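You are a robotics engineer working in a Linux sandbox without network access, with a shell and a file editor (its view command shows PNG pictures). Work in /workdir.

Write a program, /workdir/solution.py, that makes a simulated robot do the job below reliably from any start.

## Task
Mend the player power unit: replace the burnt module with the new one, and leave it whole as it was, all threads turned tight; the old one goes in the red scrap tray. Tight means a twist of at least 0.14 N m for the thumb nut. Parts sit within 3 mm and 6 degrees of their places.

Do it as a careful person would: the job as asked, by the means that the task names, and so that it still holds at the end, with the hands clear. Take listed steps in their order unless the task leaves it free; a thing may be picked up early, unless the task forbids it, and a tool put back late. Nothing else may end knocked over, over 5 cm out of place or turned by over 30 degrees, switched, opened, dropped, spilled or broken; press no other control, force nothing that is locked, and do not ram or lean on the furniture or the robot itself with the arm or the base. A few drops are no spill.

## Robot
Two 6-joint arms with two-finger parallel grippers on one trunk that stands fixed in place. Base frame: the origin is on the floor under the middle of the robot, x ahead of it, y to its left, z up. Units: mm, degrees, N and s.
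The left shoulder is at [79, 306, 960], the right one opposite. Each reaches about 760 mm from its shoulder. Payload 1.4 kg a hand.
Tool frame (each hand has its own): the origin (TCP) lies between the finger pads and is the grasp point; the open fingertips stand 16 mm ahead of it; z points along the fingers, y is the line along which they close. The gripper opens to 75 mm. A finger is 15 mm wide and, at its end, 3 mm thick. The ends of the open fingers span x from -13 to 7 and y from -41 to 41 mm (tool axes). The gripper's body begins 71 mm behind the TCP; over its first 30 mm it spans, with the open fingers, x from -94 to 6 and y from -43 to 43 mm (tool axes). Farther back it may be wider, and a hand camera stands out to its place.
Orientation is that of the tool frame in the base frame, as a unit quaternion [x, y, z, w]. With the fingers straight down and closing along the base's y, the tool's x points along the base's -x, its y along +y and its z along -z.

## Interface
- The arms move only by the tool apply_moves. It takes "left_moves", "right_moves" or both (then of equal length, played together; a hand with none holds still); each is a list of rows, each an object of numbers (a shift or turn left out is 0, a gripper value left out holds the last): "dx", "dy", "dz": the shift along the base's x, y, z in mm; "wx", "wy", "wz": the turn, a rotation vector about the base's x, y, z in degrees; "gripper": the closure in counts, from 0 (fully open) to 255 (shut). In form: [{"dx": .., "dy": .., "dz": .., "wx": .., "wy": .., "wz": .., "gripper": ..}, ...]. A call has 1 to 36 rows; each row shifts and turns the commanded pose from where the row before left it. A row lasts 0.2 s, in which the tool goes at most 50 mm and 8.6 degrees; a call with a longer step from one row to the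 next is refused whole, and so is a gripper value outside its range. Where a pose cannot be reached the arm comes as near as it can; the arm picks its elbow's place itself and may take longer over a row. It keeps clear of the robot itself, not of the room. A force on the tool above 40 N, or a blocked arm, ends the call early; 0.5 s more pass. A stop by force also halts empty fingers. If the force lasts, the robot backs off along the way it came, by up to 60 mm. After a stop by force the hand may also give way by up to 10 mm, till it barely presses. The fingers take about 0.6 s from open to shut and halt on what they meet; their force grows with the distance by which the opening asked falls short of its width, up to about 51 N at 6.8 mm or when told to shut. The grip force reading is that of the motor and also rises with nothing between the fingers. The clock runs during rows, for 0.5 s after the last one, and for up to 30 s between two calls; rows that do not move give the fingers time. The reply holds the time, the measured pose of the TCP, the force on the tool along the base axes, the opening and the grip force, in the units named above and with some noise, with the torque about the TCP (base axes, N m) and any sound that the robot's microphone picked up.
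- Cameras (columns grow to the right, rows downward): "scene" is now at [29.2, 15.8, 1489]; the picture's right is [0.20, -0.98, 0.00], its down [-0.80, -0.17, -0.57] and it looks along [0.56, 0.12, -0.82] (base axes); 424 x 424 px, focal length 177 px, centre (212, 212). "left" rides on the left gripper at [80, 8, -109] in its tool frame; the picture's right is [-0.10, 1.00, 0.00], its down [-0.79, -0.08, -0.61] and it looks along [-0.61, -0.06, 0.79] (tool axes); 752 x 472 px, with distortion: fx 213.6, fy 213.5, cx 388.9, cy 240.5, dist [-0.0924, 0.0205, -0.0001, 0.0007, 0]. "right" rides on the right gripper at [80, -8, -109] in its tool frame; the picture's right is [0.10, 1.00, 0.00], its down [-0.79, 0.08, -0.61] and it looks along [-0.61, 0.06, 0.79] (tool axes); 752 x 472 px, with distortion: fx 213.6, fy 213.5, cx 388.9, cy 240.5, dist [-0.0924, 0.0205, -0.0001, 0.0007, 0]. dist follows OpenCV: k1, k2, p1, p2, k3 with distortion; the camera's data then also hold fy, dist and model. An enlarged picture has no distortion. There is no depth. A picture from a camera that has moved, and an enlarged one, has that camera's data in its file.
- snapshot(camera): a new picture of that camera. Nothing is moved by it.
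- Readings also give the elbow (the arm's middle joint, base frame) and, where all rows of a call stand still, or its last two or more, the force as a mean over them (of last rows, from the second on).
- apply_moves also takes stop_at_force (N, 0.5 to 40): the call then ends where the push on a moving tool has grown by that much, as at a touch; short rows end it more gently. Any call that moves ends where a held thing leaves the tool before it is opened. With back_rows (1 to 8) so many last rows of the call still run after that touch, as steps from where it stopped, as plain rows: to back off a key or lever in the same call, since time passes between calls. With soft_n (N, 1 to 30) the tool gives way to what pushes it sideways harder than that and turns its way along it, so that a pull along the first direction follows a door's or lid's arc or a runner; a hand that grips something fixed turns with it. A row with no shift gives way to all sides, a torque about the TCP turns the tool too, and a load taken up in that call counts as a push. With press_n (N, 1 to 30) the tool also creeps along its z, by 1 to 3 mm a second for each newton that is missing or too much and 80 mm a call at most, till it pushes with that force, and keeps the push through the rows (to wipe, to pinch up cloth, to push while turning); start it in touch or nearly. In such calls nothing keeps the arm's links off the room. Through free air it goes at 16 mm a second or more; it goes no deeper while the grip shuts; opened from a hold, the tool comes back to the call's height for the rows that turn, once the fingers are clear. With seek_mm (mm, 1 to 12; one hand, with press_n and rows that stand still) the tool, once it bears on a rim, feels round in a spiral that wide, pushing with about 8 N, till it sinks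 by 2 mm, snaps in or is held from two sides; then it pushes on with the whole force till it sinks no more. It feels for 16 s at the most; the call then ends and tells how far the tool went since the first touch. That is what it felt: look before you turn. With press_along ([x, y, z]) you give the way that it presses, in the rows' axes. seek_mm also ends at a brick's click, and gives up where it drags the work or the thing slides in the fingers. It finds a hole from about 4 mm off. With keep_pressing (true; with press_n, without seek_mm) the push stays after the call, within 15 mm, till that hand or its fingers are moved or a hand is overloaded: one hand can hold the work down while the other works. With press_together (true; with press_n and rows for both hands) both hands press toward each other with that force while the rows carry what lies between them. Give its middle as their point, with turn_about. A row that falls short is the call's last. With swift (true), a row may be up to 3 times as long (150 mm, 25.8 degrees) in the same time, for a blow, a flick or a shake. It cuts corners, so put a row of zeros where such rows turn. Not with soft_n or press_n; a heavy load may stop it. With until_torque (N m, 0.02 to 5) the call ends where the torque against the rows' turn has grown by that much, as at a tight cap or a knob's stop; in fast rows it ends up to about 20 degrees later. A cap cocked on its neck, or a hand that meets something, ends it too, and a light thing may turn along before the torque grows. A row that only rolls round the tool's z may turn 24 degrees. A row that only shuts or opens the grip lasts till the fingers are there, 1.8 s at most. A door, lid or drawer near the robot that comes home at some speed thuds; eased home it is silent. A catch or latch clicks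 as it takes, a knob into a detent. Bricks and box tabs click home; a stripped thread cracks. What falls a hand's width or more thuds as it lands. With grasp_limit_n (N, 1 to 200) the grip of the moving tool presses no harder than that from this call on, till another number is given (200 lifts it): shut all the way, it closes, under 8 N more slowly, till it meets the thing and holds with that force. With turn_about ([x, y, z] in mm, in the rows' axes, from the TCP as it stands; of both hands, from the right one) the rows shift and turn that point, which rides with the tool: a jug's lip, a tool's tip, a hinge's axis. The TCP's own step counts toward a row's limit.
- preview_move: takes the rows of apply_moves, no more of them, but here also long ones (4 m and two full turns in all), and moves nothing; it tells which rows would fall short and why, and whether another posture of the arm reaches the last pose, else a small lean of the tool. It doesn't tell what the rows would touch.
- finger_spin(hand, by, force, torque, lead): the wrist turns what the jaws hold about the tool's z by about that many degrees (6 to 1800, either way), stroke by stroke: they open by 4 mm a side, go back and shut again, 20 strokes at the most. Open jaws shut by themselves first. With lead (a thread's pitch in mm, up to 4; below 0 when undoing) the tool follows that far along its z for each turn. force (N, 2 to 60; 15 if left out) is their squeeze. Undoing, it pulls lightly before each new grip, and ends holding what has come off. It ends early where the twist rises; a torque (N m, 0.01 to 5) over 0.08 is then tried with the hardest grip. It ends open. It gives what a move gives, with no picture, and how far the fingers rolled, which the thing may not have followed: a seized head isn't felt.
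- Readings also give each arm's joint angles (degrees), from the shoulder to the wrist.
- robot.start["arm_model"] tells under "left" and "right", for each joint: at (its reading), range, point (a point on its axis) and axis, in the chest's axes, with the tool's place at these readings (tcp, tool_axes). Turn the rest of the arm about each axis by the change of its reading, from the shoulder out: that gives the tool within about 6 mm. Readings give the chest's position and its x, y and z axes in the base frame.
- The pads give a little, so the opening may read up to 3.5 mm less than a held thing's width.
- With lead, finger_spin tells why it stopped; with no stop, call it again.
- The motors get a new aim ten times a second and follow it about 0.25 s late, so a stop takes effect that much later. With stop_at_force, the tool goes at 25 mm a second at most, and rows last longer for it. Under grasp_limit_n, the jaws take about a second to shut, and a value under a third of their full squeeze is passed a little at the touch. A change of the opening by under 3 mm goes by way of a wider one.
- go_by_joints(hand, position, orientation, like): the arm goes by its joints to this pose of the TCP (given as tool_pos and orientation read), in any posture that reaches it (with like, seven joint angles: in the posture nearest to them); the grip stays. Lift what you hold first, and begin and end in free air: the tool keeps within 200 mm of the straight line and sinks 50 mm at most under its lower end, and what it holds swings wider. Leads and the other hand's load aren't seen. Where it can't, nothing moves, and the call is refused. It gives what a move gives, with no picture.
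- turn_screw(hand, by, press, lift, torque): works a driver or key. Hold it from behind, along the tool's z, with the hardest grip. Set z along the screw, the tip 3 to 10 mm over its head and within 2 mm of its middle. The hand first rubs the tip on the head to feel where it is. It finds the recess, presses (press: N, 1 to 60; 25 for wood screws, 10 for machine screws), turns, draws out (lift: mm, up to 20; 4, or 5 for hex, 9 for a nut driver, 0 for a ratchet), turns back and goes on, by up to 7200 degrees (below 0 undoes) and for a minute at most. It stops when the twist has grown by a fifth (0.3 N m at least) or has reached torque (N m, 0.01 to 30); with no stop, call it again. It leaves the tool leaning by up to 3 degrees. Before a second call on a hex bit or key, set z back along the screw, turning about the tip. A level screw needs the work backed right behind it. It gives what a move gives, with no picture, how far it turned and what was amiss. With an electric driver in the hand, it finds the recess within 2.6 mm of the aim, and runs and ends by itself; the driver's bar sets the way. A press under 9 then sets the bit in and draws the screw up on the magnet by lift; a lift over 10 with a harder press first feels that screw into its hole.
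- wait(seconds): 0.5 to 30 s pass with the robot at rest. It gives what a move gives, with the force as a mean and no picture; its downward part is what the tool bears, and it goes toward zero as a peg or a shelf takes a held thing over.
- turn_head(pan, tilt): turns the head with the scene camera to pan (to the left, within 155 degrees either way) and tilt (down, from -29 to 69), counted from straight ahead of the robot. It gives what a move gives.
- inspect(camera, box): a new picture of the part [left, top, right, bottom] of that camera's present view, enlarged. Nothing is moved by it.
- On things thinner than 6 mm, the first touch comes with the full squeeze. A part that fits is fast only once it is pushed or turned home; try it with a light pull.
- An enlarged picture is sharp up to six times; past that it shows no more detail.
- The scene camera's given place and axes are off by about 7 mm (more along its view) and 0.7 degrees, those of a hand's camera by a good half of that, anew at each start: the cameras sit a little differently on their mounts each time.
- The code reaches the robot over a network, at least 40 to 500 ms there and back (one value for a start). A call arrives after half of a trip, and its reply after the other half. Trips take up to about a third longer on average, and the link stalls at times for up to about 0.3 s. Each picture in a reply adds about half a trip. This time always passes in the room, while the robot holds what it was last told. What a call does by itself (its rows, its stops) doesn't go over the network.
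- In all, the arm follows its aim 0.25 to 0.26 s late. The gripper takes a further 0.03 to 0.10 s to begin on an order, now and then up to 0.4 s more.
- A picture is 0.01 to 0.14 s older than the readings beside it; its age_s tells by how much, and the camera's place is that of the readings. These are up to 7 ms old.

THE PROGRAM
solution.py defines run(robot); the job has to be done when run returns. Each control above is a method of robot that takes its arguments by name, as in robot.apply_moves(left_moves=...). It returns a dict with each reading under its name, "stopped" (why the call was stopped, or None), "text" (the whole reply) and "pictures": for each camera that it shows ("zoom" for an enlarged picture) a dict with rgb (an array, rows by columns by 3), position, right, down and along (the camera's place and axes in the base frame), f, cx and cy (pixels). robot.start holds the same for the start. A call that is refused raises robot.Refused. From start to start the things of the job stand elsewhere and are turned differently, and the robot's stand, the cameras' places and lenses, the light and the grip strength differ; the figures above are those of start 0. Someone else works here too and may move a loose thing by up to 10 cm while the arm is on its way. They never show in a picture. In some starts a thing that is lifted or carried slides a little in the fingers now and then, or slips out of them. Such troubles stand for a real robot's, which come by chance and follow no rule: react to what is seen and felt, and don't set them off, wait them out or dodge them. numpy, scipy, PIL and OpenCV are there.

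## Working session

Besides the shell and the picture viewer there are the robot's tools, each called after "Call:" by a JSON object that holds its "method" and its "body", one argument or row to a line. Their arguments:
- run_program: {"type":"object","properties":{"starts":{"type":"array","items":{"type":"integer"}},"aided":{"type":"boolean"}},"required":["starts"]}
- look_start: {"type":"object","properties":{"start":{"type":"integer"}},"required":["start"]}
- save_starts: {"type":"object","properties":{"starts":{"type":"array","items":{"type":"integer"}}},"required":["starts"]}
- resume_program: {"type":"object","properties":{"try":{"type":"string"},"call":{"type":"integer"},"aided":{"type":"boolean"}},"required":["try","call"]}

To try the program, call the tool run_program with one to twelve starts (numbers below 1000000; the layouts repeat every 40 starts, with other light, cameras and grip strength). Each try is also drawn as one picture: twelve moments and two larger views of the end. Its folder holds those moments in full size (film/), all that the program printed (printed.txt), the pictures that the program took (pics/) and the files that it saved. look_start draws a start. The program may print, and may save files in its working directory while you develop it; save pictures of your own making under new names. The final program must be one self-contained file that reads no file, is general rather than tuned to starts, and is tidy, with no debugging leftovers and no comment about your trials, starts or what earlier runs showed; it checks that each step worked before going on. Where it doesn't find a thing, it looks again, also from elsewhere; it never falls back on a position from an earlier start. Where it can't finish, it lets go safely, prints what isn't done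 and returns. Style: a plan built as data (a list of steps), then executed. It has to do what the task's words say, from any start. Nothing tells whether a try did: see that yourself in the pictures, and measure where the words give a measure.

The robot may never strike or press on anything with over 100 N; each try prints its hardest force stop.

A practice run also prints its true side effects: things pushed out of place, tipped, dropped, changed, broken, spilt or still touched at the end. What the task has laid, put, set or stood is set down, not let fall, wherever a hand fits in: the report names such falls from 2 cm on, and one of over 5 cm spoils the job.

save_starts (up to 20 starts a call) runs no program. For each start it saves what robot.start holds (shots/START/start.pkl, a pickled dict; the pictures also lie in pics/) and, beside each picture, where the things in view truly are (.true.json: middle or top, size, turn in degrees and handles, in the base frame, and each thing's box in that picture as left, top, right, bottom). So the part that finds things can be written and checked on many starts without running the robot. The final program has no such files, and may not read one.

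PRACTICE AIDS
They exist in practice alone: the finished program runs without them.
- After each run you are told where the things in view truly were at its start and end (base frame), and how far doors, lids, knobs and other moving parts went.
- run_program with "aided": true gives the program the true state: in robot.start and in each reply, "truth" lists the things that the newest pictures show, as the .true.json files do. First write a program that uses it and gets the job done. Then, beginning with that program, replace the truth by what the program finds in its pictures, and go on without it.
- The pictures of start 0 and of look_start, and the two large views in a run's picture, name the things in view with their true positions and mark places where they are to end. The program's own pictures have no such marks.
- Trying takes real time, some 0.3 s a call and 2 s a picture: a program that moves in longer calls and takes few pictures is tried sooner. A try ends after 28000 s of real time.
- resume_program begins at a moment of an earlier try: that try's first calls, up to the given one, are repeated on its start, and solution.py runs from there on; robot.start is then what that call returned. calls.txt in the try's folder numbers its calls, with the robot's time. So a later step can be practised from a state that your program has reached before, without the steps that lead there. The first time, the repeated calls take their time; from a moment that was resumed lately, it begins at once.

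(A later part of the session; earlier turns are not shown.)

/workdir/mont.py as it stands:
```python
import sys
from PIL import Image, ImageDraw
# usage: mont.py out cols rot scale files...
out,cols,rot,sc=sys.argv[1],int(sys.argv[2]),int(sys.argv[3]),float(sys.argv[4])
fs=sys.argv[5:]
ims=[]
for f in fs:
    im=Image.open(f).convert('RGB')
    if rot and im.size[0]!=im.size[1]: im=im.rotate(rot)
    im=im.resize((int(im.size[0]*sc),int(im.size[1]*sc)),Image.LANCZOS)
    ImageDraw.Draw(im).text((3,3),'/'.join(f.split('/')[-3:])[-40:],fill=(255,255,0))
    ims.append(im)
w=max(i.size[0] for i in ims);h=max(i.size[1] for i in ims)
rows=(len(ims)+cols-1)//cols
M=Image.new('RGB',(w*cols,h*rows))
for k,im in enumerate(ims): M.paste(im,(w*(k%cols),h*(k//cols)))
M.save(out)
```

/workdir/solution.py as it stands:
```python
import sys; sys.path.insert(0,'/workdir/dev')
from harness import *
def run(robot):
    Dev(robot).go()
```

```bash
cd /workdir; grep -n "=====" runs/027_start0/log.txt; awk '/===== 5/,0' runs/027_start0/log.txt | cut -c1-210
```

```text
1:===== 0 ('survey',)   0.0 #0
12:===== 1 ('draw_near',)  16.1 #10
26:===== 2 ('unscrew', 'left nut')  36.2 #23
93:===== 3 ('unscrew', 'right nut') 164.3 #89
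157:===== 4 ('take_off', 'cover') 291.5 #152
177:===== 5 ('take_off', 'clamp') 322.4 #171
211:===== 6 ('take_off', 'heat sink') 377.9 #204
231:===== 7 ('scrap', 'burnt module') 408.1 #223
===== 5 ('take_off', 'clamp') 322.4 #171
328.2 #172 l travel<stand_back U [-189.5 -238.4  227.5] F [1.2, 0.0, 1.1] op 57.5  
333.1 #173 r travel<hold_unit U [ 65.4 -15.2 127.3] F [-0.3, 0.6, 1.2] op 39.8  
333.1 #174 v054_fingers r sc 0.90 n 114 d [-2.8 -1.2 -1.2] [-0.1 -0.   0.1] 0.2s
333.1 #175 v055_case r sc 0.75 n 327 d [-6.7  4.  -9.6] [-0.2 -1.4  0.7] 2.0s
338.5 #176 r travel<hold_unit U [36.2  7.2 70.6] F [0.1, -0.1, 0.1] op 0.0  
338.5 #177 v056_case r sc 0.77 n 277 d [-5.  -0.9  4.7] [0.1 0.  0.2] 0.4s
340.8 #178 r settle<hold_unit U [37.   5.  36.1] F [-0.1, -0.9, 0.5] op 0.0  
341.8 #179 r settle<hold_unit U [32.6  5.6 40.7] F [0.7, 0.4, -0.9] op 0.0  
342.8 #180 r settle<hold_unit U [36.9  6.6 35.9] F [0.0, 1.4, 1.0] op 0.0  
343.8 #181 r settle<hold_unit U [35.6  4.9 35.7] F [-0.2, -0.7, 0.3] op 0.0  
345.2 #182 r sink<hold_unit U [34.1  6.1 35. ] F [-0.4, -0.5, 0.8] op 0.0  
346.6 #183 r push<hold_unit U [34.3  4.8 33.3] F [-0.2, -1.1, 5.0] op 0.0  
351.0 #184 l travel<close_in U [-18.6  -4.9  77.1] F [0.6, 0.2, 0.3] op 24.3  
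351.0 #185 v057_case l sc 0.90 n 282 d [ 5.6 -1.4  0.5] [-0.1 -0.6 -0.5] 0.8s
353.6 #186 l settle<close_in U [-19.8  -6.2  56.7] F [0.1, 1.1, -0.1] op 24.3  
353.6 #187 v058_case l sc 0.88 n 258 d [ 0.2  0.  -0.2] [-0.1 -0.  -0. ] 0.0s
355.4 #188 l settle<close_in U [-20.5  -7.4  45. ] F [-2.1, -0.2, 0.5] op 24.3  
356.4 #189 l settle<close_in U [-19.   -5.5  45.7] F [1.4, -0.3, -0.2] op 24.3  
357.6 #190 l grip<shut_on U [-19.9  -5.2  45.4] F [1.0, 0.1, 0.2] op 10.5  
359.0 #191 l push<draw_off U [-19.7  -5.3  45.5] F [-0.7, 0.1, -2.7] op 10.5  
360.4 #192 l push<draw_off U [-19.6  -5.1  45.6] F [-1.0, 0.2, -4.4] op 10.5  
361.9 #193 l push<draw_off U [-19.1  -4.2  50.8] F [-0.3, -0.1, -0.5] op 10.5  ['heard: pop']
363.4 #194 l draw_off<free U [-20.4  -5.9  61.9] F [-1.5, -0.3, 0.0] op 10.5  
363.4 #195 v059_clamp l sc 0.88 n 57 d [-0.6  0.1 -0.1] [-0.4 -0.   0.1] 0.1s
369.4 #196 l travel<set_down U [-171.    54.3   34.7] F [-0.8, 0.3, 0.4] op 10.5  
369.4 #197 v060_clamp l sc 1.00 n 61 d [-0.4  1.   0.3] [-0.8  0.6 -0.3] 0.1s
371.2 #198 l set_down<lay_down U [-171.    55.2   20.2] F [0.7, 0.1, 0.1] op 10.5  
372.6 #199 l sink<set_down U [-172.3   55.1   15.7] F [-0.9, -0.4, 3.0] op 10.5  
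374.0 #200 l sink<set_down U [-172.4   55.2   15.6] F [-1.5, 0.6, 5.5] op 10.5  
375.0 #201 l shift<set_down U [-172.7   54.9   16.3] F [-1.0, -0.4, 0.0] op 10.5  
376.3 #202 l grip<let_go U [-172.9   56.5   16.1] F [-0.4, -0.9, -0.5] op 25.5  
377.9 #203 l shift<let_go U [-171.9   54.4   46.1] F [-0.4, -0.3, -0.2] op 25.5  
377.9 #204 v061_clamp l sc 1.00 n 119 d [-0.5 -0.5  0.7] [0.4 0.4 0. ] 0.5s
===== 6 ('take_off', 'heat sink') 377.9 #204
383.6 #205 l travel<close_in U [-21.1  -6.1  66.5] F [1.0, 0.2, -0.1] op 39.4  
383.6 #206 v062_case l sc 0.94 n 282 d [ 0.3  0.2 -0.6] [-0.1  0.1  0. ] 0.4s
385.7 #207 l settle<close_in U [-20.6  -4.6  47.9] F [0.1, 0.3, 1.4] op 39.4  
385.7 #208 v063_case l sc 0.92 n 241 d [ 0.3 -0.1  0.1] [-0.  0.  0.] 0.0s
387.4 #209 l settle<close_in U [-20.3  -7.3  35.1] F [-0.3, -0.6, 1.0] op 39.4  
388.4 #210 l settle<close_in U [-19.7  -6.8  34.4] F [-0.3, 0.0, 0.7] op 39.4  
390.2 #211 l grip<shut_on U [-19.9  -5.2  34.1] F [-0.9, 0.7, 0.1] op 23.9  
391.6 #212 l push<draw_off U [-19.2  -4.6  36.8] F [1.8, 0.3, -1.2] op 23.9  
393.1 #213 l push<draw_off U [-18.1  -1.3  40.8] F [0.2, 0.6, -0.1] op 23.9  
394.7 #214 l draw_off<free U [-21.4 -10.2  52.9] F [1.9, 0.6, -0.5] op 23.9  
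394.7 #215 v064_heatsink l sc 1.00 n 163 d [-0.7  0.  -0.1] [0.1 0.2 0.1] 0.2s
400.7 #216 l travel<set_down U [-136.6   91.9   27.1] F [0.1, 0.8, -0.6] op 23.9  
400.7 #217 v065_heatsink l sc 0.97 n 166 d [-0.4  0.4  0.7] [-0.7 -0.1 -1.3] 0.1s
402.5 #218 l set_down<lay_down U [-139.6   92.5   13.7] F [-0.7, -0.3, -0.2] op 23.9  
403.9 #219 l sink<set_down U [-139.8   94.5   10. ] F [0.4, 0.2, 0.5] op 23.9  
404.9 #220 l shift<set_down U [-139.3   92.4   11. ] F [-0.7, 0.0, -0.1] op 23.9  
406.3 #221 l grip<let_go U [-139.5   92.9   11. ] F [0.0, 0.0, 0.4] op 39.0  
408.1 #222 l shift<let_go U [-139.6   93.8   44.3] F [0.9, 0.2, -1.5] op 39.0  
408.1 #223 v066_heatsink l sc 1.00 n 201 d [-0.1  0.9 -0.4] [ 0.5 -0.5  1.7] 1.2s
===== 7 ('scrap', 'burnt module') 408.1 #223
414.4 #224 l travel<close_in U [-20.1  -8.1  58.1] F [-0.4, 0.5, 0.2] op 33.9  
414.4 #225 v067_case l sc 0.96 n 258 d [ 0.5 -0.1  0.2] [-0.1  0.  -0. ] 0.5s
416.6 #226 l settle<close_in U [-20.6  -5.3  35.5] F [0.4, -0.1, 0.0] op 33.9  
416.6 #227 v068_case l sc 0.91 n 223 d [ 0.1  0.1 -0.1] [-0.  0.  0.] 0.0s
418.4 #228 l settle<close_in U [-20.3  -5.4  23.9] F [0.5, 0.3, -0.6] op 33.9  
420.1 #229 l grip<shut_on U [-20.4  -5.5  23.1] F [0.7, 1.1, 1.7] op 20.4  
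421.6 #230 l push<draw_off U [-20.3  -6.   23.2] F [-2.7, -0.6, -2.6] op 20.4  
423.0 #231 l push<draw_off U [-20.2  -5.3  23.7] F [1.5, 0.5, -3.7] op 20.4  
424.4 #232 l push<draw_off U [-20.4  -5.1  23.9] F [2.0, 0.9, -4.3] op 20.4  
425.8 #233 l push<draw_off U [-20.5  -4.9  24.5] F [0.6, 0.6, -8.0] op 20.4  
427.4 #234 l push<draw_off U [-20.3  -4.5  26.1] F [0.8, 0.5, -6.3] op 20.4  
429.4 #235 l draw_off<free U [-22.1  -5.9  38.2] F [2.1, -1.1, -6.9] op 20.4  
429.4 #236 v069_burntmodule l sc 0.62 n 76 d [ 0.1 -0.1  0.8] [0.2 0.8 0.7] 0.1s
429.4 #237 v070_burntmodule l sc 0.72 n 76 d [ 4.7 -0.6  5.5] [-0.3 11.9 -1.2] 0.2s
432.1 #238 r push<stand_back U [31.1  8.3 42.8] F [0.6, 0.9, 0.1] op 0.0  
433.9 #239 r shift<stand_back U [36.   4.  81.9] F [1.5, 3.1, -1.5] op 0.0  
439.2 #240 r travel<stand_back U [ 594.9 -234.1  227. ] F [0.2, 0.0, 0.6] op 0.0  
443.1 #241 l travel<look_from_above U [194.4  40.6 100.3] F [-2.3, 2.2, -4.0] op 20.4  
443.1 #242 v071_find_tray l None 0.1s
448.6 #243 l travel<stand_back U [-181.  -235.6  232. ] F [1.4, -0.8, -3.3] op 20.4  
448.6 #247 v072_find_tray s None 0.1s
448.6 #247 v073_find_tray s (array([548., -78., 759.]), 'yaw 21 tilt 0') 0.4s
455.8 #248 l travel<look_from_above U [271.2  51.9  93.6] F [-2.9, 1.0, -2.5] op 20.4  
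455.8 #249 v074_find_tray l None 0.1s
461.2 #250 l travel<stand_back U [-183.  -234.   232.7] F [0.9, 0.2, -4.4] op 20.4  
464.8 #251 r travel<look_from_above U [456.6   0.6 100.9] F [-0.5, -0.4, -0.9] op 49.6  
464.8 #252 v075_find_tray r (array([532., -93., 759.]), 'yaw 9 tilt 0') 0.4s
469.0 #253 r travel<look_from_above U [314.4  82.4  99.5] F [-2.2, -0.7, -0.3] op 49.6  
469.0 #255 v076_find_tray r (array([557., -85., 759.]), 'yaw 97 tilt 0') 0.3s
469.0 #256 v077_tray r sc 0.92 n 120 d [ 0.4 -1.2 -2.5] [ 2.3  0.6 -0. ] 0.9s
477.4 #257 l travel<set_down U [184.6  -6.9  39.3] F [-4.4, 2.2, 3.5] op 18.9  
477.4 #258 v078_burntmodule l sc 0.50 n 46 d [1.2 0.  4. ] [-0.3  2.2  0.1] 0.1s
477.4 #259 v079_burntmodule l sc 0.64 n 72 d [ -3.   -1.1 -14.9] [-5.2  2.7 -0.8] 0.2s
Traceback (most recent call last):
  File "/workdir/dev/harness.py", line 66, in go
    else: getattr(job,step[0])(*step[1:]); ok=True
          ~~~~~~~~~~~~~~~~~~~~^^^^^^^^^^^
  File "/workdir/src/85_job.py", line 149, in scrap
    self.hand_over(arm, thing, self.other(arm))
    ~~~~~~~~~~~~~~^^^^^^^^^^^^^^^^^^^^^^^^^^^^^
  File "/workdir/src/80_hands.py", line 138, in hand_over
    self.lay_down(arm, thing, self.planner.halfway(arm, thing, taker) if tool is None else tool)
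    ~~~~~~~~~~~~~^^^^^^^^^^^^^^^^^^^^^^^^^^^^^^^^^^^^^^^^^^^^^^^^^^^^^^^^^^^^^^^^^^^^^^^^^^^^^^^
  File "/workdir/src/80_hands.py", line 130, in lay_down
    self.set_down(arm, thing, tool)
    ~~~~~~~~~~~~~^^^^^^^^^^^^^^^^^^
  File "/workdir/src/80_hands.py", line 111, in set_down
    self.check_held(arm, thing)
    ~~~~~~~~~~~~~~~^^^^^^^^^^^^
  File "/workdir/src/80_hands.py", line 97, in check_held
    raise Setback(f"the {thing.name} does not show in the fingers")
core.Setback: the burnt module does not show in the fingers
```

```bash
cd /workdir; cat runs/027_start4/log.txt | cut -c1-200 | head -40; echo; awk '/===== 5/,0' runs/027_start25/log.txt | cut -c1-200 | head -30; echo; tail -32 runs/027_start34/log.txt | cut -c1-220
```

```text
===== 0 ('survey',)   0.0 #0
  3.5 #1 r travel<stand_back U [ 202.9 -350.5  223.4] F [-0.1, 0.3, -0.1] op 74.9  
  6.6 #2 l travel<stand_back U [244.1 429.7 223.2] F [1.6, 0.6, 1.6] op 74.9  
  8.1 #7 v001_find_cover s (array([476., 112., 793.]), 'yaw 57 tilt 0') 2.8s
  8.1 #7 v002_cover s sc 0.90 n 614 d [-1.5  1.8 -3.7] [ 0.2 -0.5  0.1] 0.6s
 18.2 #8 l travel<survey U [ -0.8   0.1 129.9] F [0.1, -0.9, 1.3] op 50.1  
 18.2 #9 v003_fingers l sc 0.97 n 114 d [-1.6  5.2 -1.6] [ 0.1  0.  -0.2] 0.1s
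 18.2 #10 v004_cover l sc 0.62 n 501 d [35.1 -1.6 -0.2] [-0.3  2.4 -6.2] 1.2s
 18.2 #10 v005_find_tray s (array([ 460., -132.,  758.]), 'yaw 24 tilt 0') 0.3s
 18.2 #10 v006_find_pad s (array([ 559., -108.,  752.]), 'yaw 89 tilt 0') 1.3s
 18.2 #10 v007_find_newmodule s (array([ 566., -170.,  755.]), 'yaw -179 tilt 0') 0.9s
===== 1 ('draw_near',)  18.2 #10
 25.2 #11 l travel<close_in U [-0.2 -1.  95. ] F [-1.2, -0.7, 0.8] op 57.9  
 25.2 #12 v008_cover l sc 0.55 n 508 d [-7.1  4.4  1.1] [-0.1  0.5 -0.1] 0.2s
 25.2 #13 v009_cover l sc 0.55 n 532 d [-15.2   4.8   0.8] [ 0.   0.4 -0.2] 0.5s
 25.2 #14 v010_cover l sc 0.70 n 528 d [-47.2   5.    1.3] [ 0.3  0.3 -0.2] 1.2s
Traceback (most recent call last):
  File "/workdir/dev/harness.py", line 66, in go
    else: getattr(job,step[0])(*step[1:]); ok=True
          ~~~~~~~~~~~~~~~~~~~~^^^^^^^^^^^
  File "/workdir/src/85_job.py", line 55, in draw_near
    self.slide_unit(self.planner.working_place())
    ~~~~~~~~~~~~~~~^^^^^^^^^^^^^^^^^^^^^^^^^^^^^^
  File "/workdir/src/85_job.py", line 34, in slide_unit
    self.close_in(arm, cover, self.planner.knob_grip(world.unit(), way[-1]), cover.grip.width)
    ~~~~~~~~~~~~~^^^^^^^^^^^^^^^^^^^^^^^^^^^^^^^^^^^^^^^^^^^^^^^^^^^^^^^^^^^^^^^^^^^^^^^^^^^^^
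  File "/workdir/src/80_hands.py", line 87, in close_in
    raise Setback(f"the {thing.name} is not where it was taken to be")
core.Setback: the cover is not where it was taken to be


===== 5 ('take_off', 'clamp') 287.7 #174
292.0 #175 l travel<stand_back U [-188.9 -181.9  232. ] F [0.5, 0.5, 1.1] op 57.5  
296.6 #176 r travel<hold_unit U [ 70.4  -9.9 125.7] F [-1.0, -1.4, 0.1] op 40.0  
296.6 #177 v054_fingers r sc 0.96 n 114 d [-1.3  2.4  2.2] [ 0.1  0.1 -0.1] 0.1s
296.6 #178 v055_case r sc 0.62 n 309 d [  1.5  14.4 -14. ] [ 1.4 -2.4  1.9] 2.1s
301.1 #179 r travel<hold_unit U [36.6  4.7 70.5] F [-0.6, -1.4, 0.8] op 0.0  
301.1 #180 v056_case r sc 0.62 n 315 d [-3.9  2.3  5.6] [-0.1 -0.2  0.4] 0.4s
301.1 #181 v057_case r sc 0.58 n 320 d [-4.9  2.4  5. ] [0.1 0.2 0.5] 0.8s
301.1 #182 v058_case r sc 0.57 n 329 d [-5.9  2.6  3.9] [ 0.1  0.3 -0.1] 2.2s
Traceback (most recent call last):
  File "/workdir/dev/harness.py", line 66, in go
    else: getattr(job,step[0])(*step[1:]); ok=True
          ~~~~~~~~~~~~~~~~~~~~^^^^^^^^^^^
  File "/workdir/src/85_job.py", line 126, in take_off
    self.free(thing)
    ~~~~~~~~~^^^^^^^
  File "/workdir/src/85_job.py", line 119, in free
    self.hold_unit()
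    ~~~~~~~~~~~~~~^^
  File "/workdir/src/80_hands.py", line 178, in hold_unit
    self.bench.see_unit(arm)
    ~~~~~~~~~~~~~~~~~~~^^^^^
  File "/workdir/src/60_bench.py", line 88, in see_unit
    raise Setback("the power unit does not show where it stood")
core.Setback: the power unit does not show where it stood


270.2 #157 l settle<unscrew U [76.8  0.5 67.3] F [-0.1, -0.1, -0.1] op 31.3  
271.8 #158 l grip<shut_on U [77.3  0.8 68.9] F [1.4, 0.1, 1.4] op 20.6  
273.1 #159 l push<draw_off U [77.3  2.9 73.4] F [-2.3, 0.5, -0.1] op 20.6  
274.4 #160 l draw_off<unscrew U [78.2 -1.3 87.9] F [-0.4, 0.9, -1.2] op 20.6  
274.4 #161 v046_rightnut l sc 0.98 n 42 d [ 0.5 -0.  -0.1] [-0.6 -1.9 -0.2] 0.1s
279.0 #162 l travel<set_down U [-173.4  -71.6   83.7] F [1.0, 0.1, 0.1] op 14.1 stopped in row 17 (left hand): the held thing left the tool; the commanded pose is now the measured one 
Traceback (most recent call last):
  File "/workdir/dev/harness.py", line 66, in go
    else: getattr(job,step[0])(*step[1:]); ok=True
          ~~~~~~~~~~~~~~~~~~~~^^^^^^^^^^^
  File "/workdir/src/85_job.py", line 89, in unscrew
    self.lay_aside(nut)
    ~~~~~~~~~~~~~~^^^^^
  File "/workdir/src/85_job.py", line 112, in lay_aside
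    self.lay_down(self.left, thing, self.planner.parking(self.left, thing, self.left, near))
    ~~~~~~~~~~~~~^^^^^^^^^^^^^^^^^^^^^^^^^^^^^^^^^^^^^^^^^^^^^^^^^^^^^^^^^^^^^^^^^^^^^^^^^^^
  File "/workdir/src/80_hands.py", line 130, in lay_down
    self.set_down(arm, thing, tool)
    ~~~~~~~~~~~~~^^^^^^^^^^^^^^^^^^
  File "/workdir/src/80_hands.py", line 109, in set_down
    self.travel(arm, shifted(tool, dz=18))
    ~~~~~~~~~~~^^^^^^^^^^^^^^^^^^^^^^^^^^^
  File "/workdir/src/80_hands.py", line 21, in travel
    arm.follow(way, opening=opening, swift=True)
    ~~~~~~~~~~^^^^^^^^^^^^^^^^^^^^^^^^^^^^^^^^^^
  File "/workdir/src/50_arm.py", line 101, in follow
    self.call("apply_moves", **{self.name + "_moves": rows[first:first + 36]}, **options)
    ~~~~~~~~~^^^^^^^^^^^^^^^^^^^^^^^^^^^^^^^^^^^^^^^^^^^^^^^^^^^^^^^^^^^^^^^^^^^^^^^^^^^^
  File "/workdir/src/50_arm.py", line 109, in call
    raise Setback(f"the {self.name} arm {reply['stopped']}")
core.Setback: the left arm stopped in row 17 (left hand): the held thing left the tool; the commanded pose is now the measured one
```

```bash
cd /workdir; python3 mont.py v.png 2 0 1 runs/027_start0/v055_case.jpg runs/027_start0/v056_case.jpg runs/027_start25/v055_case.jpg runs/027_start25/v056_case.jpg runs/027_start0/v069_burntmodule.jpg runs/027_start0/v067_case.jpg
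```

```text
(no output)
```

View /workdir/v.png

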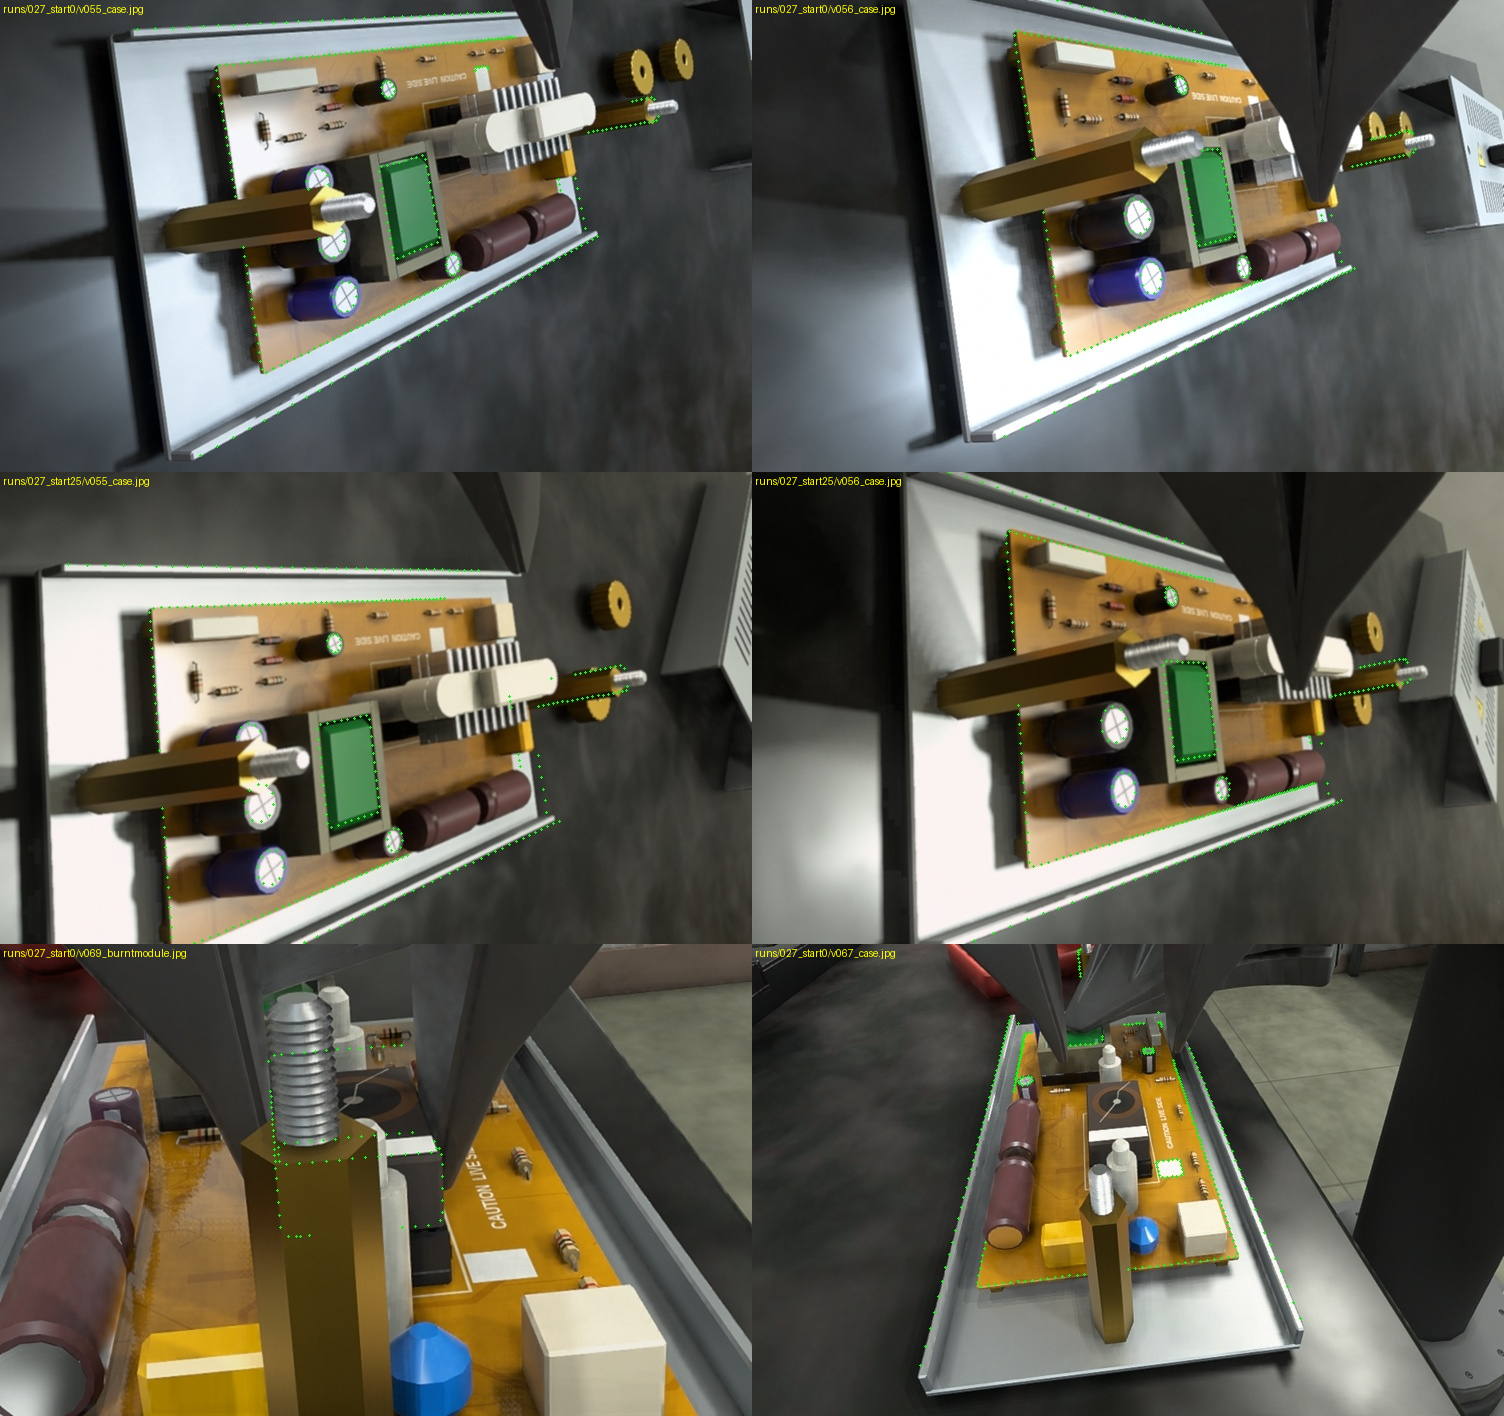

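```bash
cd /workdir; grep -l "press_n" runs/*/calls.txt; grep -h "keep_pressing" runs/*/calls.txt | cut -c1-250 | head; grep -h -i "blocked" runs/*/printed.txt runs/*/log.txt | cut -c1-260 | head -20; head -c 1500 runs/027_start0/calls.txt; ls runs/027_start0 | head -30
```

```text
8 t 280.1 r U [39.88 -1.26 43.12] [ -23.2   79.  -127.5] F [-0.6, -0.9, -0.4] M [0.04, -0.05, -0.05] op 0.2 44.8 stopped in row 3 (right hand): the arm was blocked (hand on something  
1 3.8 s apply_moves
2 6.1 s apply_moves
3 7.4 s turn_head
4 7.7 s snapshot
5 8.1 s inspect
6 8.6 s inspect
7 9.0 s inspect
8 16.1 s apply_moves
9 16.5 s inspect
10 17.1 s inspect
11 21.8 s apply_moves
12 22.1 s inspect
13 23.7 s apply_moves
14 24.0 s inspect
15 25.5 s apply_moves
16 27.2 s apply_moves
17 28.6 s apply_moves
18 30.4 s apply_moves
19 32.2 s apply_moves
20 33.6 s apply_moves
21 34.8 s apply_moves
22 36.2 s apply_moves
23 36.5 s inspect
24 40.3 s apply_moves
25 40.7 s inspect
26 42.3 s apply_moves
27 43.4 s apply_moves
28 43.6 s inspect
29 45.1 s apply_moves
30 46.2 s apply_moves
31 47.3 s apply_moves
32 47.6 s inspect
33 48.2 s inspect
34 49.7 s apply_moves
35 50.7 s apply_moves
36 56.3 s apply_moves
37 57.6 s apply_moves
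38 58.6 s apply_moves
39 64.4 s apply_moves
40 65.6 s apply_moves
41 71.1 s apply_moves
42 71.4 s inspect
43 72.0 s inspect
44 73.5 s apply_moves
45 79.0 s apply_moves
46 80.2 s apply_moves
47 85.4 s apply_moves
48 86.7 s apply_moves
49 87.7 s apply_moves
50 92.9 s apply_moves
51 93.2 s inspect
52 93.8 s inspect
53 95.3 s apply_moves
54 101.0 s apply_moves
55 102.1 s apply_moves
56 107.6 s apply_moves
57 108.9 s apply_moves
58 114.1 s apply_moves
59 114.4 s inspect
60 115.1 s inspect
61 116.6 s apply_moves
62 122.1 s apply_moves
63 123.3 s apply_moves
64 128.8 s apply_moves
65 129.1 s inspect
66 129.8 s inspect
67 131.3 s apply_moves
68 136.7 s apply_moves
69 137.0 s inspect
70 137.7 s inspect
71 139.3 s apply_moves
72 140.3 s apply_moves
73 141calls.txt
film
film.png
log.txt
pics
printed.txt
solution.py
start.pkl
state0.pkl
state1.pkl
state2.pkl
state3.pkl
state4.pkl
state5.pkl
state6.pkl
state7.pkl
state_fail.pkl
v001_find_cover.jpg
v001_find_cover.pkl
v002_cover.jpg
v002_cover.pkl
v003_fingers.jpg
v003_fingers.pkl
v004_cover.jpg
v004_cover.pkl
v005_find_tray.jpg
v005_find_tray.pkl
v006_find_pad.jpg
v006_find_pad.pkl
v007_find_newmodule.jpg
```

```bash
cd /workdir; grep -l "press_n" runs/*/solution.py; grep -h "press_n" runs/*/solution.py | sort -u | cut -c1-250; f=$(grep -l -i "blocked" runs/*/printed.txt); echo $f; cat $f | cut -c1-220 | head -60
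```

```text
runs/017_start27/solution.py
    R.play([{'dx':0}]*10,press_n=15,press_along=[0,0,-1],keep_pressing=True); brief(R,'press')
runs/021_start27/printed.txt
fl fingers 0.90 [ 2.89 -1.1   5.67  0.03  0.03  0.12]
a score 0.82 636 innov [-3.8  -2.08  1.21] [-0.18 -0.02  0.25]
fr fingers 0.96 [-0.65  1.56 -2.26 -0.15  0.14  0.22]
c score 0.52 412 innov [-8.22 -6.23  8.56] [ 1.72 -0.69  1.35]
d score 0.64 409 innov [ 2.93  0.14 -2.36] [-0.3  -0.15 -0.12]
 t 275.8 r U [40.1  -3.11 43.65] [ -22.9   77.1 -128.3] F [-0.1, 0.5, 0.4] M [0.02, 0.01, 0.0] op 0.2 44.8  
touch t 277.0 r U [39.44 -2.36 44.28] [ -23.    77.9 -127.9] F [0.6, -0.3, 1.2] M [-0.03, 0.03, 0.0] op 0.2 44.7  
4 t 278.1 r U [40.32 -4.45 37.76] [ -22.8   77.  -128.3] F [0.0, 1.7, 2.7] M [0.04, 0.01, 0.02] op 0.2 44.9  
8 t 280.1 r U [39.88 -1.26 43.12] [ -23.2   79.  -127.5] F [-0.6, -0.9, -0.4] M [0.04, -0.05, -0.05] op 0.2 44.8 stopped in row 3 (right hand): the arm was blocked (hand on something  
f score 0.78 385 innov [-0.45 -0.57  1.04] [0.21 0.05 0.16]
 t 283.0 l U [-22.95  -4.    77.26] [  0.4 -25.   -0.4] F [0.7, -0.7, -0.6] M [0.01, 0.02, 0.02] op 23.6 0.1  
g score 0.82 319 innov [ 0.92 -0.18  0.1 ] [ 0.03 -0.04 -0.11]
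 t 288.6 l U [-25.06  -6.39  55.03] [ -0.1 -25.    0.1] F [-0.7, -1.0, 0.8] M [0.0, -0.02, -0.01] op 23.7 0.0  
 t 288.6 r U [40.73 -2.09 40.69] [ -23.1   78.2 -127.9] F [0.3, -0.4, -0.7] M [0.0, 0.0, -0.01] op 0.2 45.1  
 t 289.7 l U [-25.46  -4.95  55.51] [ -0.  -25.2  -0.1] F [0.2, -1.2, 1.9] M [0.07, 0.06, 0.08] op 10.0 45.0  
2 t 290.6 l U [-25.33  -4.89  55.62] [ -0.  -25.2   0.1] F [0.0, -0.4, -0.1] M [0.05, 0.03, -0.06] op 10.0 44.6  
4 t 291.6 l U [-24.73  -5.01  55.82] [ -0.  -25.2  -0.1] F [-0.4, -0.7, -3.5] M [0.04, 0.07, 0.04] op 10.0 45.0  
6 t 292.5 l U [-25.05  -5.54  56.78] [ -0.2 -25.2   0.1] F [0.8, 0.4, -4.4] M [0.0, 0.09, -0.02] op 10.0 44.7  
8 t 293.5 l U [-24.01  -4.54  58.89] [  0.  -25.3   0. ] F [-0.3, 0.5, -1.1] M [0.03, -0.01, -0.02] op 10.0 45.3  ['heard: pop']
 t 294.6 l U [-26.25  -7.23  63.63] [ -0.6 -25.    0.2] F [-0.4, -0.2, -0.8] M [-0.02, -0.01, 0.0] op 10.0 44.2  
 t 299.5 l U [-164.22   50.16   61.62] [ 28.7 -13.6 126.5] F [-5.8, -4.0, 20.4] M [-0.18, 0.24, 0.04] op 10.0 44.7  
 t 300.8 l U [-164.18   50.25   61.25] [ 28.9 -13.6 126.4] F [-5.6, -3.7, 25.0] M [-0.2, 0.21, 0.03] op 10.0 44.7  
 t 301.7 l U [-165.17   63.45   55.48] [ 31.3 -16.2 126.2] F [1.2, 0.0, 0.6] M [-0.01, -0.02, 0.0] op 29.9 0.1 stopped in row 1 (left hand): the force on the tool passed its limit a 
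    power unit case [451.0, 294.0, 780.0] -69.0 0 [750.0, 811.0] 
    heat sink [438.0, 311.0, 781.0] -69.0 0 [775.0, 788.0] 
    heat sink clamp [443.0, 470.0, 795.0] 52.0 0 [786.0, 804.0] 
m score 0.85 406 innov [-0.95 -0.07  0.16] [0.01 0.01 0.11]
    power unit case [451.0, 294.0, 780.0] -69.0 0 [750.0, 811.0] 
    heat sink [438.0, 311.0, 781.0] -69.0 0 [775.0, 788.0] 
    heat sink clamp [458.0, 452.0, 791.0] 39.0 90 [786.0, 797.0] 
stored after 51 calls
```

```bash
cd /workdir; cat runs/017_start27/solution.py | cut -c1-220; cat runs/017_start27/printed.txt | cut -c1-200; cat runs/022_start27/solution.py | cut -c1-200 | head -70
```

```text
import sys; sys.path.insert(0,'/workdir/dev')
from ex import *
def run(robot):
    e=Ex(robot,27); w,L,R=e.w,e.L,e.R
    w.state[World.UNIT]=450.8,294.3,-69.3; w.spread[30:34,30:34]=np.diag([2,2,1,1])**2
    x,P=load('/workdir/dev/s013.pkl'); w.state[:6]=x[:6]*[-1,1,1,1,-1,-1]; w.state[12:15]=(3.1,.2,3.9)
    L.sweep(e.at((0,-5,105),90),opening=40); e.fingers(L,'fl'); e.fix(L,'a'); 
    L.sweep(downward(300,430,900,10))
    P=apply(w.unit(),(31,8,28.4)); hd=np.degrees(np.arctan2(P[1]+300,P[0]-60))
    H=lambda dz: downward(*(apply(w.unit(),(31,8,28.4+dz))),hd,62)@flat(0,0,-16,-90)
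    R.sweep(shifted(H(140),-60,-80)); R.sweep(shifted(H(70),-20,-30),opening=40); e.fingers(R,'fr'); e.fix(R,'c')
    R.line(H(30),opening=1); e.fix(R,'d'); R.line(H(6)); R.settle(H(6),1); brief(R)
    R.play([{'dx':0}]*10,press_n=15,press_along=[0,0,-1],keep_pressing=True); brief(R,'press')
    G=lambda dz: e.at((-20,-6,43.5+dz),0,25)@flat(0,0,-12)
    L.sweep(G(60),opening=24); brief(L); L.line(G(20)); e.fix(L,'f'); brief(L)
    L.line(G(0),10); L.settle(G(0)); e.fix(L,'g'); L.settle(G(0)); brief(L); brief(R); e.scene('s2',P,150)
    e.store('/workdir/dev/s017.pkl')
    L.grip(5); brief(L)
    for i in range(12):
        rel(L,(0,0,3),n=2); brief(L); print('      R',R.reading('contact_force'),R.reading('tool_pos'))
    e.shot(L,'h',L.tool()[:3,3]-(0,0,20),40); tell(e.r.truth,'case','sink')
fl fingers 0.90 [ 2.89 -1.1   5.67  0.03  0.03  0.12]
a score 0.82 636 innov [-3.79 -2.07  1.21] [-0.18 -0.02  0.25]
fr fingers 0.97 [-0.64  1.52 -1.98 -0.16  0.14  0.22]
c score 0.55 413 innov [-7.37 -5.96  8.83] [ 1.6  -0.54  1.41]
d score 0.62 405 innov [ 3.94  0.91 -1.94] [-0.26 -0.21 -0.3 ]
 t 278.3 r U [39.15 -4.41 40.02] [ -23.    77.2 -128.6] F [0.3, 0.1, 0.4] M [0.03, -0.03, 0.02] op 0.2 44.1  
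press t 280.8 r U [27.06 10.43 36.65] [ -25.5   84.7 -124.3] F [-1.6, -2.9, 2.7] M [0.05, 0.0, 0.07] op 0.2 44.9  
 t 283.0 l U [-27.07  -9.41 116.86] [ -0.7 -24.4   0.1] F [-1.5, -0.7, -0.1] M [0.02, 0.0, 0.0] op 23.9 0.2  
f score 0.86 316 innov [ 2.55 -4.81  1.33] [-0.11 -0.07 -0.65]
 t 283.9 l U [-22.48  -7.75  77.86] [  0.2 -25.1  -0.9] F [-0.4, 0.6, 0.1] M [0.03, 0.02, 0.02] op 23.9 0.1  
g score 0.77 274 innov [ 1.64 -0.95 -0.07] [-0.03 -0.04 -0.19]
 t 294.8 l U [-26.05  -5.1   54.52] [  0.1 -25.    0.2] F [0.4, -1.9, 3.3] M [0.01, -0.03, 0.0] op 23.6 0.0  
 t 294.8 r U [25.8  14.5  34.88] [ -25.8   87.4 -123.1] F [-1.8, -3.6, 5.1] M [0.06, -0.01, 0.1] op 0.2 44.2  
stored after 37 calls
 t 296.1 l U [-26.85  -5.97  55.09] [ -0.2 -24.8   0.5] F [0.4, -0.5, 1.9] M [-0.14, -0.01, -0.11] op 10.2 43.7  
 t 297.1 l U [-26.81  -5.87  55.19] [ -0.2 -24.8   0.5] F [2.4, -0.9, 0.8] M [-0.14, -0.04, -0.09] op 10.2 43.3  
      R [-1.  -0.2  4.2] [480.  272.1 777. ]
 t 298.2 l U [-26.81  -5.87  55.29] [ -0.2 -24.8   0.5] F [0.7, -0.8, -0.5] M [-0.16, -0.02, -0.09] op 10.2 43.5  
      R [-0.2 -1.2  4. ] [479.9 272.2 777. ]
 t 299.1 l U [-26.8   -6.1   55.38] [ -0.2 -24.8   0.5] F [1.3, -1.3, -1.3] M [-0.13, -0.03, -0.07] op 10.2 43.6  
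      R [-0.5 -0.2  4.1] [479.9 272.2 777. ]
 t 300.1 l U [-26.91  -6.38  55.46] [ -0.3 -24.8   0.5] F [1.3, -1.3, -3.2] M [-0.13, -0.03, -0.05] op 10.2 43.2  
      R [ 0.1 -0.5  4.9] [479.9 272.3 777. ]
 t 301.0 l U [-27.1   -6.3   58.03] [ -0.2 -24.7   0.5] F [1.0, -1.1, -0.6] M [-0.03, -0.02, -0.04] op 10.2 43.5  ['heard: pop']
      R [ 0.7 -0.4  3.9] [479.9 272.3 777. ]
 t 302.0 l U [-27.72  -7.01  61.75] [ -0.4 -24.5   0.5] F [0.9, -1.3, -0.1] M [-0.09, -0.05, -0.04] op 10.2 42.9  
      R [-0.3 -0.4  4.9] [479.9 272.3 776.9]
 t 302.9 l U [-30.87 -10.15  64.35] [ -1.2 -23.5   0.8] F [-0.4, 0.2, -0.3] M [0.02, -0.03, 0.01] op 10.2 42.8  
      R [-1.6 -0.4  4.3] [479.9 272.4 776.9]
 t 303.9 l U [-33.09 -11.86  65.39] [ -1.5 -23.2   1.1] F [0.8, 0.4, 0.0] M [-0.02, -0.01, -0.03] op 10.2 42.9  
      R [-0.5 -0.9  4.9] [479.9 272.4 776.9]
 t 304.8 l U [-33.95 -11.83  69.73] [ -1.4 -22.9   1. ] F [0.7, 0.1, -0.3] M [-0.03, -0.02, 0.03] op 10.2 43.1  
      R [-0.8 -1.1  4.9] [479.9 272.4 776.9]
 t 305.8 l U [-33.61 -11.53  72.19] [ -1.3 -23.    0.9] F [0.9, 0.5, -1.3] M [0.03, 0.01, -0.02] op 10.2 43.2  
      R [-1.1 -1.4  4.1] [479.9 272.4 776.9]
 t 306.7 l U [-34.05 -11.56  74.55] [ -1.4 -22.9   1. ] F [0.7, -0.9, 0.4] M [-0.01, 0.02, -0.01] op 10.1 42.7  
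      R [-0.1 -1.8  4.7] [479.9 272.4 776.9]
 t 307.8 l U [-34.16 -11.29  77.5 ] [ -1.4 -22.9   1. ] F [-0.6, 0.2, -0.3] M [-0.01, -0.02, -0.04] op 10.1 42.8  
      R [-1.  -1.5  4.5] [480.  272.5 776.8]
    power unit case [454.0, 298.0, 780.0] -69.0 0 [750.0, 811.0] 
    heat sink [441.0, 315.0, 781.0] -69.0 0 [775.0, 788.0] 
    heat sink clamp [432.0, 321.0, 811.0] -68.0 2 [801.0, 822.0] 
import sys; sys.path.insert(0,'/workdir/dev')
from ex import *
def run(robot):
    e=Ex(robot,27,'/workdir/dev/s021.pkl'); w,L,R=e.w,e.L,e.R; e.stack=STACK[:1]
    R.push((0,0,-4)); brief(R,'4'); R.push((0,0,-5.5)); brief(R,'5.5'); print(e.link.readings['stopped'])
    G=lambda dz: e.at((-20,-6,29+dz),0,25)@flat(0,0,-14)
    L.line(G(15)); e.fix(L,'a'); L.line(G(2),10); L.settle(G(2)); e.fix(L,'b'); L.settle(G(1)); brief(L)
    L.grip(19); brief(L)
    for f in (1,2,3,4):
        L.push((0,0,f),rows=2); brief(L,f)
        if (inv(w.unit())@L.tool())[2,3]>48: break
    L.push((0,0,0),(0,0,12)); brief(L); e.shot(L,'c',L.tool()[:3,3]-(0,0,15),40)
    L.line(G(50)); e.shot(L,'d',L.tool()[:3,3]-(0,0,15),30); tell(e.r.truth,'case','sink','burnt')
    Pk=lambda dz: downward(560,420,754+dz,20,25)@flat(0,0,-14)
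    L.sweep(Pk(70)); L.line(Pk(15)); brief(L); e.shot(L,'e',L.tool()[:3,3]-(0,0,15),30); L.push((0,0,-1.5),(0,0,-15),rows=4); brief(L); L.grip(40); L.push((0,0,0),(0,0,30)); brief(L)
    e.shot(L,'f',(560,420,756),35); tell(e.r.truth,'case','sink')
    L.sweep(downward(540,420,810,-30,15)); e.shot(L,'g',(560,420,756),35); L.sweep(downward(540,420,880,-30,15))
    e.stack=[Solid.prism(rectangle(-37,-3,-17,5),10,28)]
    G=lambda dz: e.at((-20,-6,21+dz),0,25)@flat(0,0,-14)
    L.sweep(G(70),opening=32); L.line(G(35)); e.fix(L,'h'); e.shot(L,'i',apply(w.unit(),(-20,-6,22)),30); 
    L.line(G(12)); e.fix(L,'j'); L.line(G(2),10); L.settle(G(1)); e.fix(L,'k'); L.settle(G(1)); brief(L); tell(e.r.truth,'case','burnt')
    e.store('/workdir/dev/s022.pkl'); pickle.dump(R.lead,open('/workdir/dev/lead.pkl','wb'))
    L.grip(14); brief(L)
    for f in (2,4,6,8,10,12):
        L.push((0,0,f),rows=2); brief(L,f); brief(R,'     ')
        if 'pop' in e.link.readings['text'] or (inv(w.unit())@L.tool())[2,3]>44: break
    L.push((0,0,0),(0,0,12)); brief(L); e.shot(L,'l',L.tool()[:3,3]-(0,0,15),40); L.line(G(45)); e.shot(L,'m',L.tool()[:3,3]-(0,0,15),25); e.shot(L,'n',apply(w.unit(),(-20,-6,15)),25); tell(e.r.truth,
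```

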